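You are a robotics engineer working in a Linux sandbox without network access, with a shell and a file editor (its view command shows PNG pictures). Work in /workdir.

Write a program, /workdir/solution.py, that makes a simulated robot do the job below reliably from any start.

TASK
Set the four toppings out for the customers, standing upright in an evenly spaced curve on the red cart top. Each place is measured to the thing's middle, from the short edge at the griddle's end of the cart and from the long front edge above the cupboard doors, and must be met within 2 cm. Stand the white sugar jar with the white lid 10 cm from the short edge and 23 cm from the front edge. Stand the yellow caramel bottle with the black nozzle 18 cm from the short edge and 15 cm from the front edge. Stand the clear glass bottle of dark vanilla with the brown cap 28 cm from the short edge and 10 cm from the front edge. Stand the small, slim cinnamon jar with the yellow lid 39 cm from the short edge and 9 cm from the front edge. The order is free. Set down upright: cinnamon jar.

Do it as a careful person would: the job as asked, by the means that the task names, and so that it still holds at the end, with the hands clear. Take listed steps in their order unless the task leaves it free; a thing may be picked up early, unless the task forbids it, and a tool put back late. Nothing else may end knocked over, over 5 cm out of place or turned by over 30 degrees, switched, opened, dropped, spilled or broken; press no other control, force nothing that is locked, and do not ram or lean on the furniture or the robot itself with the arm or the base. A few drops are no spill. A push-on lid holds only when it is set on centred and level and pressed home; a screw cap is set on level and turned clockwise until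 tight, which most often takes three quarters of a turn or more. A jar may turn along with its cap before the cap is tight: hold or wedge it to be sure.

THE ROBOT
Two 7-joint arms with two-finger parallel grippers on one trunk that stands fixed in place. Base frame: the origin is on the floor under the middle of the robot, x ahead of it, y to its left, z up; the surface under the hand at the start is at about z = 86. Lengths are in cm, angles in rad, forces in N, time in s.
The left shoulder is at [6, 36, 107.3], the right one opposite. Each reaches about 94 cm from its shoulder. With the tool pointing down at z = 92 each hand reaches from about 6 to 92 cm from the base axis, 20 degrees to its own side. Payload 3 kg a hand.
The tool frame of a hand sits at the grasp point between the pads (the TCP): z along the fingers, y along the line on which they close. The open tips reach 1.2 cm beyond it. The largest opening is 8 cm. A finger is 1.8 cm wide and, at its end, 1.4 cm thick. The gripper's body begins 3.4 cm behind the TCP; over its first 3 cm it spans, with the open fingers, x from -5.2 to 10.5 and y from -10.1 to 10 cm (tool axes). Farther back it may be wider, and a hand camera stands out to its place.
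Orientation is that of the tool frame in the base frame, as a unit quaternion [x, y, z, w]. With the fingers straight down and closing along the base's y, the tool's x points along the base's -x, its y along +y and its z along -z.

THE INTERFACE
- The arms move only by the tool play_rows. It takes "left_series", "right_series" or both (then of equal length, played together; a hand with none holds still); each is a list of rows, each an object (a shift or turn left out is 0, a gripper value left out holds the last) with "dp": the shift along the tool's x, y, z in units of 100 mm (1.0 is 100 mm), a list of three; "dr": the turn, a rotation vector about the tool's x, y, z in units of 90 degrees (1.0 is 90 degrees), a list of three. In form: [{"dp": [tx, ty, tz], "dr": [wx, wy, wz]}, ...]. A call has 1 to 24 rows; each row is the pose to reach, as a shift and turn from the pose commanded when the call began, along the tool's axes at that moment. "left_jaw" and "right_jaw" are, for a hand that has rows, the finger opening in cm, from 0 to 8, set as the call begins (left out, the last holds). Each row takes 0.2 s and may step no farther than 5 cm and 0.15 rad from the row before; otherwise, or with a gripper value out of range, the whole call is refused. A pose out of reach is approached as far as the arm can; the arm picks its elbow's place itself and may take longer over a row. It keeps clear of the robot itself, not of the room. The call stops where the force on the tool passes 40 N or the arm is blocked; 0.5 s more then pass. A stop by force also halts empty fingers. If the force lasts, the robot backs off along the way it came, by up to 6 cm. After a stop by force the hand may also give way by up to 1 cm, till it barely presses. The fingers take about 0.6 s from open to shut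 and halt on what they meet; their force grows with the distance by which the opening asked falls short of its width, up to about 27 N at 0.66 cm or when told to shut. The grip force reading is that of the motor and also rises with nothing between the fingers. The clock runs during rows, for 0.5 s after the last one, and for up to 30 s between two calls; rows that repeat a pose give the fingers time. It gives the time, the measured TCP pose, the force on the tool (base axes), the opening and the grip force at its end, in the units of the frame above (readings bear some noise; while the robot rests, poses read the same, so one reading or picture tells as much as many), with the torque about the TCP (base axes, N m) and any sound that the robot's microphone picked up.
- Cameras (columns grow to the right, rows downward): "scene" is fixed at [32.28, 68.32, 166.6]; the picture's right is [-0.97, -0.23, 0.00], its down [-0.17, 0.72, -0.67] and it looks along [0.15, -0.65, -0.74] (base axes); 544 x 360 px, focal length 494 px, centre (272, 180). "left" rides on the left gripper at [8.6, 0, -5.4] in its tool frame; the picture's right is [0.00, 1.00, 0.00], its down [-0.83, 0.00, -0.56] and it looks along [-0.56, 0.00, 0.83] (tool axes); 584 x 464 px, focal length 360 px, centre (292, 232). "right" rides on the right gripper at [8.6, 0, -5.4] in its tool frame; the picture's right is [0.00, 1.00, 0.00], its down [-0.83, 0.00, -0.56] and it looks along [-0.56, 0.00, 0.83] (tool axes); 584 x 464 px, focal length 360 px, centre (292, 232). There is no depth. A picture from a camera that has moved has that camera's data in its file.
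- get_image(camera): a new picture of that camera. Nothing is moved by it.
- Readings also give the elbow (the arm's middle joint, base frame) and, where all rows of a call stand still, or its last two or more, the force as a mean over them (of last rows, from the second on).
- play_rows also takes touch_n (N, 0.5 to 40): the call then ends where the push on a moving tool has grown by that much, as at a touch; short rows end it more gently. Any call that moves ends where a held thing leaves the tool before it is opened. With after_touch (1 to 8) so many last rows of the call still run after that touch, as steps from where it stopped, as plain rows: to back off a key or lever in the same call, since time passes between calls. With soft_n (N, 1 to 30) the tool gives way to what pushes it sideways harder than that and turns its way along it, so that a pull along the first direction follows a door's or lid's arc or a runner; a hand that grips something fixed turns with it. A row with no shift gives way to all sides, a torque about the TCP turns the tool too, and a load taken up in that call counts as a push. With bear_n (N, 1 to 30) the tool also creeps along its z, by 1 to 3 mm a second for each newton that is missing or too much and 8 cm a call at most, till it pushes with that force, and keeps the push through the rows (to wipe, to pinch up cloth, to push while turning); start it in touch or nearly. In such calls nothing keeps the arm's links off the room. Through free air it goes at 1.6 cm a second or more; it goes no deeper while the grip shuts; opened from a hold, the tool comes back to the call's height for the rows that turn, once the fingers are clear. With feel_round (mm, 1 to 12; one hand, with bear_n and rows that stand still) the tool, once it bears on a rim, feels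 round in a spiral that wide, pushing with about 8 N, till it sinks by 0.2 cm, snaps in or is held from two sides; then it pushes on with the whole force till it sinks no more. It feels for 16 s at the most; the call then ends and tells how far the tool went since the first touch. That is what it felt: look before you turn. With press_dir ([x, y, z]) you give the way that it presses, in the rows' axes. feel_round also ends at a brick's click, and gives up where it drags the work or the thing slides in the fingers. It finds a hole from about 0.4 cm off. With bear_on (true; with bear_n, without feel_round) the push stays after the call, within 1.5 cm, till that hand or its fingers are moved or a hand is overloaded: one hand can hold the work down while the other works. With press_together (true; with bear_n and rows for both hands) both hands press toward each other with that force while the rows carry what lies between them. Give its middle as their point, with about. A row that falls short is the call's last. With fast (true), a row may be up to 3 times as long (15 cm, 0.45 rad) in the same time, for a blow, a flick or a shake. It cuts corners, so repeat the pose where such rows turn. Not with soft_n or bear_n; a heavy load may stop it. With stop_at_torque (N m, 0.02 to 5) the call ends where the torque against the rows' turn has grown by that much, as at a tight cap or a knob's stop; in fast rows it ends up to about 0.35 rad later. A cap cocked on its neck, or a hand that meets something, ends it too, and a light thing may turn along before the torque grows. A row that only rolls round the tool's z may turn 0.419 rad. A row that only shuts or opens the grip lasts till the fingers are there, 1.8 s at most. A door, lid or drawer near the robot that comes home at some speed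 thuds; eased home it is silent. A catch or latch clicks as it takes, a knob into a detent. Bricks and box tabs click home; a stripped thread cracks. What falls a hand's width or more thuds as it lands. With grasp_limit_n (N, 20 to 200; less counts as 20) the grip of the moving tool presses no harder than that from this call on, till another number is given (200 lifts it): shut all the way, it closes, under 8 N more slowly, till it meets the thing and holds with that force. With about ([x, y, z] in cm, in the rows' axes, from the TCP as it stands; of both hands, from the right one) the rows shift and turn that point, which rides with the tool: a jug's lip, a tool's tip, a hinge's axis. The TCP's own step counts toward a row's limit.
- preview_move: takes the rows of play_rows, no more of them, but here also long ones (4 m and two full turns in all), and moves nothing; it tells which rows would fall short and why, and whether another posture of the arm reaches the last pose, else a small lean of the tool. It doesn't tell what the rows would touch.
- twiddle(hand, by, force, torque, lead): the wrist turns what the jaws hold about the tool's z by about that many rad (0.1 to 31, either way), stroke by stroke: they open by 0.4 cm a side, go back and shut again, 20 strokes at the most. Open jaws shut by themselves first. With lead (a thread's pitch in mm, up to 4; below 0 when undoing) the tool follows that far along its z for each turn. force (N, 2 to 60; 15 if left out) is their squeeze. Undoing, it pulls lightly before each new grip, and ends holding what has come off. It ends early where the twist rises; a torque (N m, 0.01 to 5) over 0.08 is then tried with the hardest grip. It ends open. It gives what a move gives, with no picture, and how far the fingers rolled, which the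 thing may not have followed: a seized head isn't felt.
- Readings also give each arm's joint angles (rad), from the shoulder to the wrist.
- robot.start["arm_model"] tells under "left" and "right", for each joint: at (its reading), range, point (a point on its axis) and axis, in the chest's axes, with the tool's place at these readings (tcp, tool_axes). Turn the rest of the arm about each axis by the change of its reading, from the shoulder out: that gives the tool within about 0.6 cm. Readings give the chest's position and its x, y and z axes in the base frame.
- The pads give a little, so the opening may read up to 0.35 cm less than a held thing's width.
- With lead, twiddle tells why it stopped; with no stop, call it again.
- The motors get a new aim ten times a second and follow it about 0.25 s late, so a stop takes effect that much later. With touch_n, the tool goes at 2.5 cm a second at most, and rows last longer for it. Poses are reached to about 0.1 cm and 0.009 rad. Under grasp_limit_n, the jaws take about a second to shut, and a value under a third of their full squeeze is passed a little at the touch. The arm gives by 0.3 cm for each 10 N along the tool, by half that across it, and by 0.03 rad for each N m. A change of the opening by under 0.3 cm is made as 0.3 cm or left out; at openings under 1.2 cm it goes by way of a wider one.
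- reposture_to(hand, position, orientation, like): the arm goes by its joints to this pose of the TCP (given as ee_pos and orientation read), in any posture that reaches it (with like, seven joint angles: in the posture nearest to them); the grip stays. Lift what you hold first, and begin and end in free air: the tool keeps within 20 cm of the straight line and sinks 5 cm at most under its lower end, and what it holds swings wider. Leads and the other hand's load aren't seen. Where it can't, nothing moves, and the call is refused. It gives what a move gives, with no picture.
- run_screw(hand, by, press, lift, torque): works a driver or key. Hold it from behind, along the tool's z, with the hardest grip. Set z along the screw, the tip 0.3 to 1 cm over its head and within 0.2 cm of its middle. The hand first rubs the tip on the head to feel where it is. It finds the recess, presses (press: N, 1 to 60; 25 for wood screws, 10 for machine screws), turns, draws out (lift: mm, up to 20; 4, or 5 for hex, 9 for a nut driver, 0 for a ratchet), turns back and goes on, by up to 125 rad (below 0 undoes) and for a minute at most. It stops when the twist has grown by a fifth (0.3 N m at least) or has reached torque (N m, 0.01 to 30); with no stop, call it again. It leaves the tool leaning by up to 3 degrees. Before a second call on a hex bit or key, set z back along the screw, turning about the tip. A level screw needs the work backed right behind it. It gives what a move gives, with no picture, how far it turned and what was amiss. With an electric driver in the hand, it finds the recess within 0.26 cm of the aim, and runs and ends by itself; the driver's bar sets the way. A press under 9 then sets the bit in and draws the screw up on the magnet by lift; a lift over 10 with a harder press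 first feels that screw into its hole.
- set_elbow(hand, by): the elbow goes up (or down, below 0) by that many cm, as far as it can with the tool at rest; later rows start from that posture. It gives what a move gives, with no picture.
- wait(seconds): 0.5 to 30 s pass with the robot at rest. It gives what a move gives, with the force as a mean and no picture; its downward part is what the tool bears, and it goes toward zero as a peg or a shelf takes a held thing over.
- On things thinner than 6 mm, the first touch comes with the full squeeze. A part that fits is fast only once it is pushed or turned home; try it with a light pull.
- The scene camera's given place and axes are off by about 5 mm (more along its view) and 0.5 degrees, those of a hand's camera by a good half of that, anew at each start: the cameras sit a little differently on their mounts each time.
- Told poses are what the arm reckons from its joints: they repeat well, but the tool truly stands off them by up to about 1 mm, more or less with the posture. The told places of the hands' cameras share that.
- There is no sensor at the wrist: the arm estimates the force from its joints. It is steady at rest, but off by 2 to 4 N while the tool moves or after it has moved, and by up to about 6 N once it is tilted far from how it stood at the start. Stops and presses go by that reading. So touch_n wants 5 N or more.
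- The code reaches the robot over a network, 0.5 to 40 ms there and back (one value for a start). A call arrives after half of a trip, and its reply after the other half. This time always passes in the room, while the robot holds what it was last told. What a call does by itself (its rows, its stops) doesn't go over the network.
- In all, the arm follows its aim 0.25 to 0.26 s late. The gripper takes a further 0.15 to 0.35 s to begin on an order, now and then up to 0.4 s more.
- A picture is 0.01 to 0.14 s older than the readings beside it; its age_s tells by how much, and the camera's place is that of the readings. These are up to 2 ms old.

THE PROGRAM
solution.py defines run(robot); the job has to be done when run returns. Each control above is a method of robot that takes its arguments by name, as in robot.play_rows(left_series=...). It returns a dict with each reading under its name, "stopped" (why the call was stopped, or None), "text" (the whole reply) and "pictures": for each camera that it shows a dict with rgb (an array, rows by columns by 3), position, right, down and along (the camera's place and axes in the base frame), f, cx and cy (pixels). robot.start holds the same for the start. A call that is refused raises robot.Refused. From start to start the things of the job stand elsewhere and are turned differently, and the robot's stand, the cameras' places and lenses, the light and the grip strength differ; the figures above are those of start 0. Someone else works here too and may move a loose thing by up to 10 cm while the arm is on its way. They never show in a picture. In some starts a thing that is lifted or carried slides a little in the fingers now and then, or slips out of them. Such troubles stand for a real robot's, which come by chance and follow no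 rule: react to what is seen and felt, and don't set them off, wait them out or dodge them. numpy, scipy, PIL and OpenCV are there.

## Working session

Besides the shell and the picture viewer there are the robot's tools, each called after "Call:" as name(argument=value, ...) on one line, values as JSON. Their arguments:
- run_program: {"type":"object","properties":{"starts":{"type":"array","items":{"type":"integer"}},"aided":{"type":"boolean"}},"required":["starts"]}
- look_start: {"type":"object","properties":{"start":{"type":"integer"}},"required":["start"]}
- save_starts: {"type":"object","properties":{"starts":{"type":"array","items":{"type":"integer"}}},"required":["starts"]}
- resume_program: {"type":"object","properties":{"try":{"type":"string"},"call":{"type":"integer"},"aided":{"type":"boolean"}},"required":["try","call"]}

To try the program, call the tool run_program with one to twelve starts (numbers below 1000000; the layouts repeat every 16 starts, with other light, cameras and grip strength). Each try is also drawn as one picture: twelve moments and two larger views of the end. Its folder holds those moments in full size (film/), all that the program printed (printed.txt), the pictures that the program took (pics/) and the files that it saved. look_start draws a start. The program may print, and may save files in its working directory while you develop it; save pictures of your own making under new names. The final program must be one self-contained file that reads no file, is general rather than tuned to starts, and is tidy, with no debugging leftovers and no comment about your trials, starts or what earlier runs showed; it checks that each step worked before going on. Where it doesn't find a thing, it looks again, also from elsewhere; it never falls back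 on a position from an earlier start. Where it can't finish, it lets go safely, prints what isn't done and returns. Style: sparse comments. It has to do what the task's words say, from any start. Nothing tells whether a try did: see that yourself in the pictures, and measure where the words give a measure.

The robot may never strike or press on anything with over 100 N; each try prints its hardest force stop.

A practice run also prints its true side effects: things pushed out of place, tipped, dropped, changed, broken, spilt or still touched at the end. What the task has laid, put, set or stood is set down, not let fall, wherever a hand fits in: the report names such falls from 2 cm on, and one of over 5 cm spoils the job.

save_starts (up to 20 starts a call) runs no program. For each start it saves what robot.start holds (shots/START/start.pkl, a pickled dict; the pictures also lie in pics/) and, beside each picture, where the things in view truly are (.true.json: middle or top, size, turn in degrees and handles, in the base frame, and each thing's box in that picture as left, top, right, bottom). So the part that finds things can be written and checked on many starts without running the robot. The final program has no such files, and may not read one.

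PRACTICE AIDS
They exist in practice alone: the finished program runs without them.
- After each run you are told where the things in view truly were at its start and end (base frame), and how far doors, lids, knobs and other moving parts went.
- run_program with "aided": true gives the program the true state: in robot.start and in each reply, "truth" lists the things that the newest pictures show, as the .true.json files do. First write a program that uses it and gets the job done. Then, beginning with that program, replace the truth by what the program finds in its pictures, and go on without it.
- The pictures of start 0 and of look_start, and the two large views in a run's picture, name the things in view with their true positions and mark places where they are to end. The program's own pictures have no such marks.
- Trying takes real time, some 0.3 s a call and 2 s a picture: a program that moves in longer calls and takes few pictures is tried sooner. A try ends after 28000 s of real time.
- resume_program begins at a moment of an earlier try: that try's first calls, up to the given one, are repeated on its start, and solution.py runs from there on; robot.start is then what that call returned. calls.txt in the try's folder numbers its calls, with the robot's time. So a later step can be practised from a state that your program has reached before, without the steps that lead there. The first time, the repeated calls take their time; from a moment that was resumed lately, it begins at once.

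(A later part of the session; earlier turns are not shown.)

View /workdir/dev/o.png

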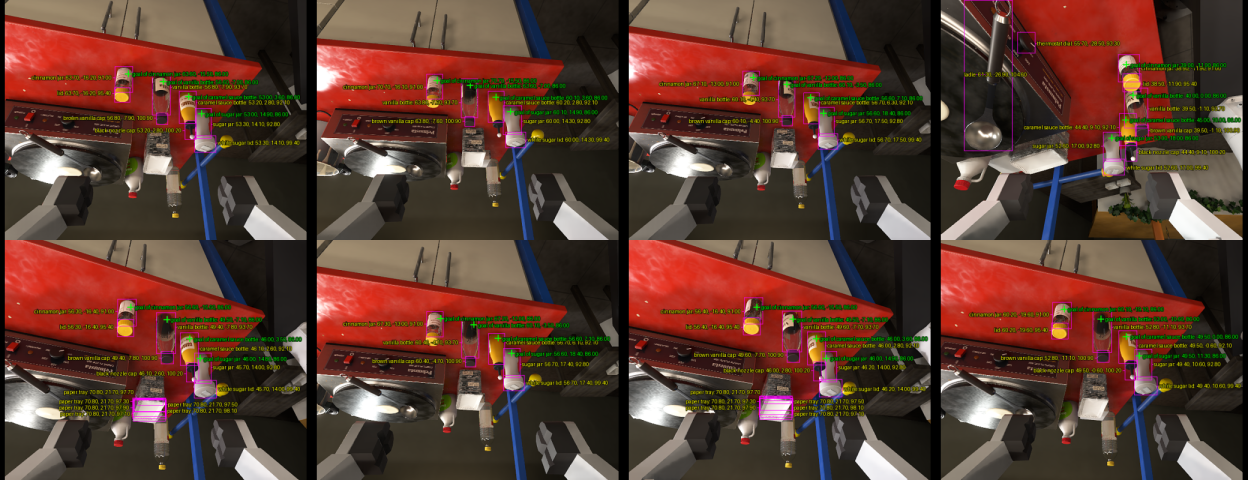

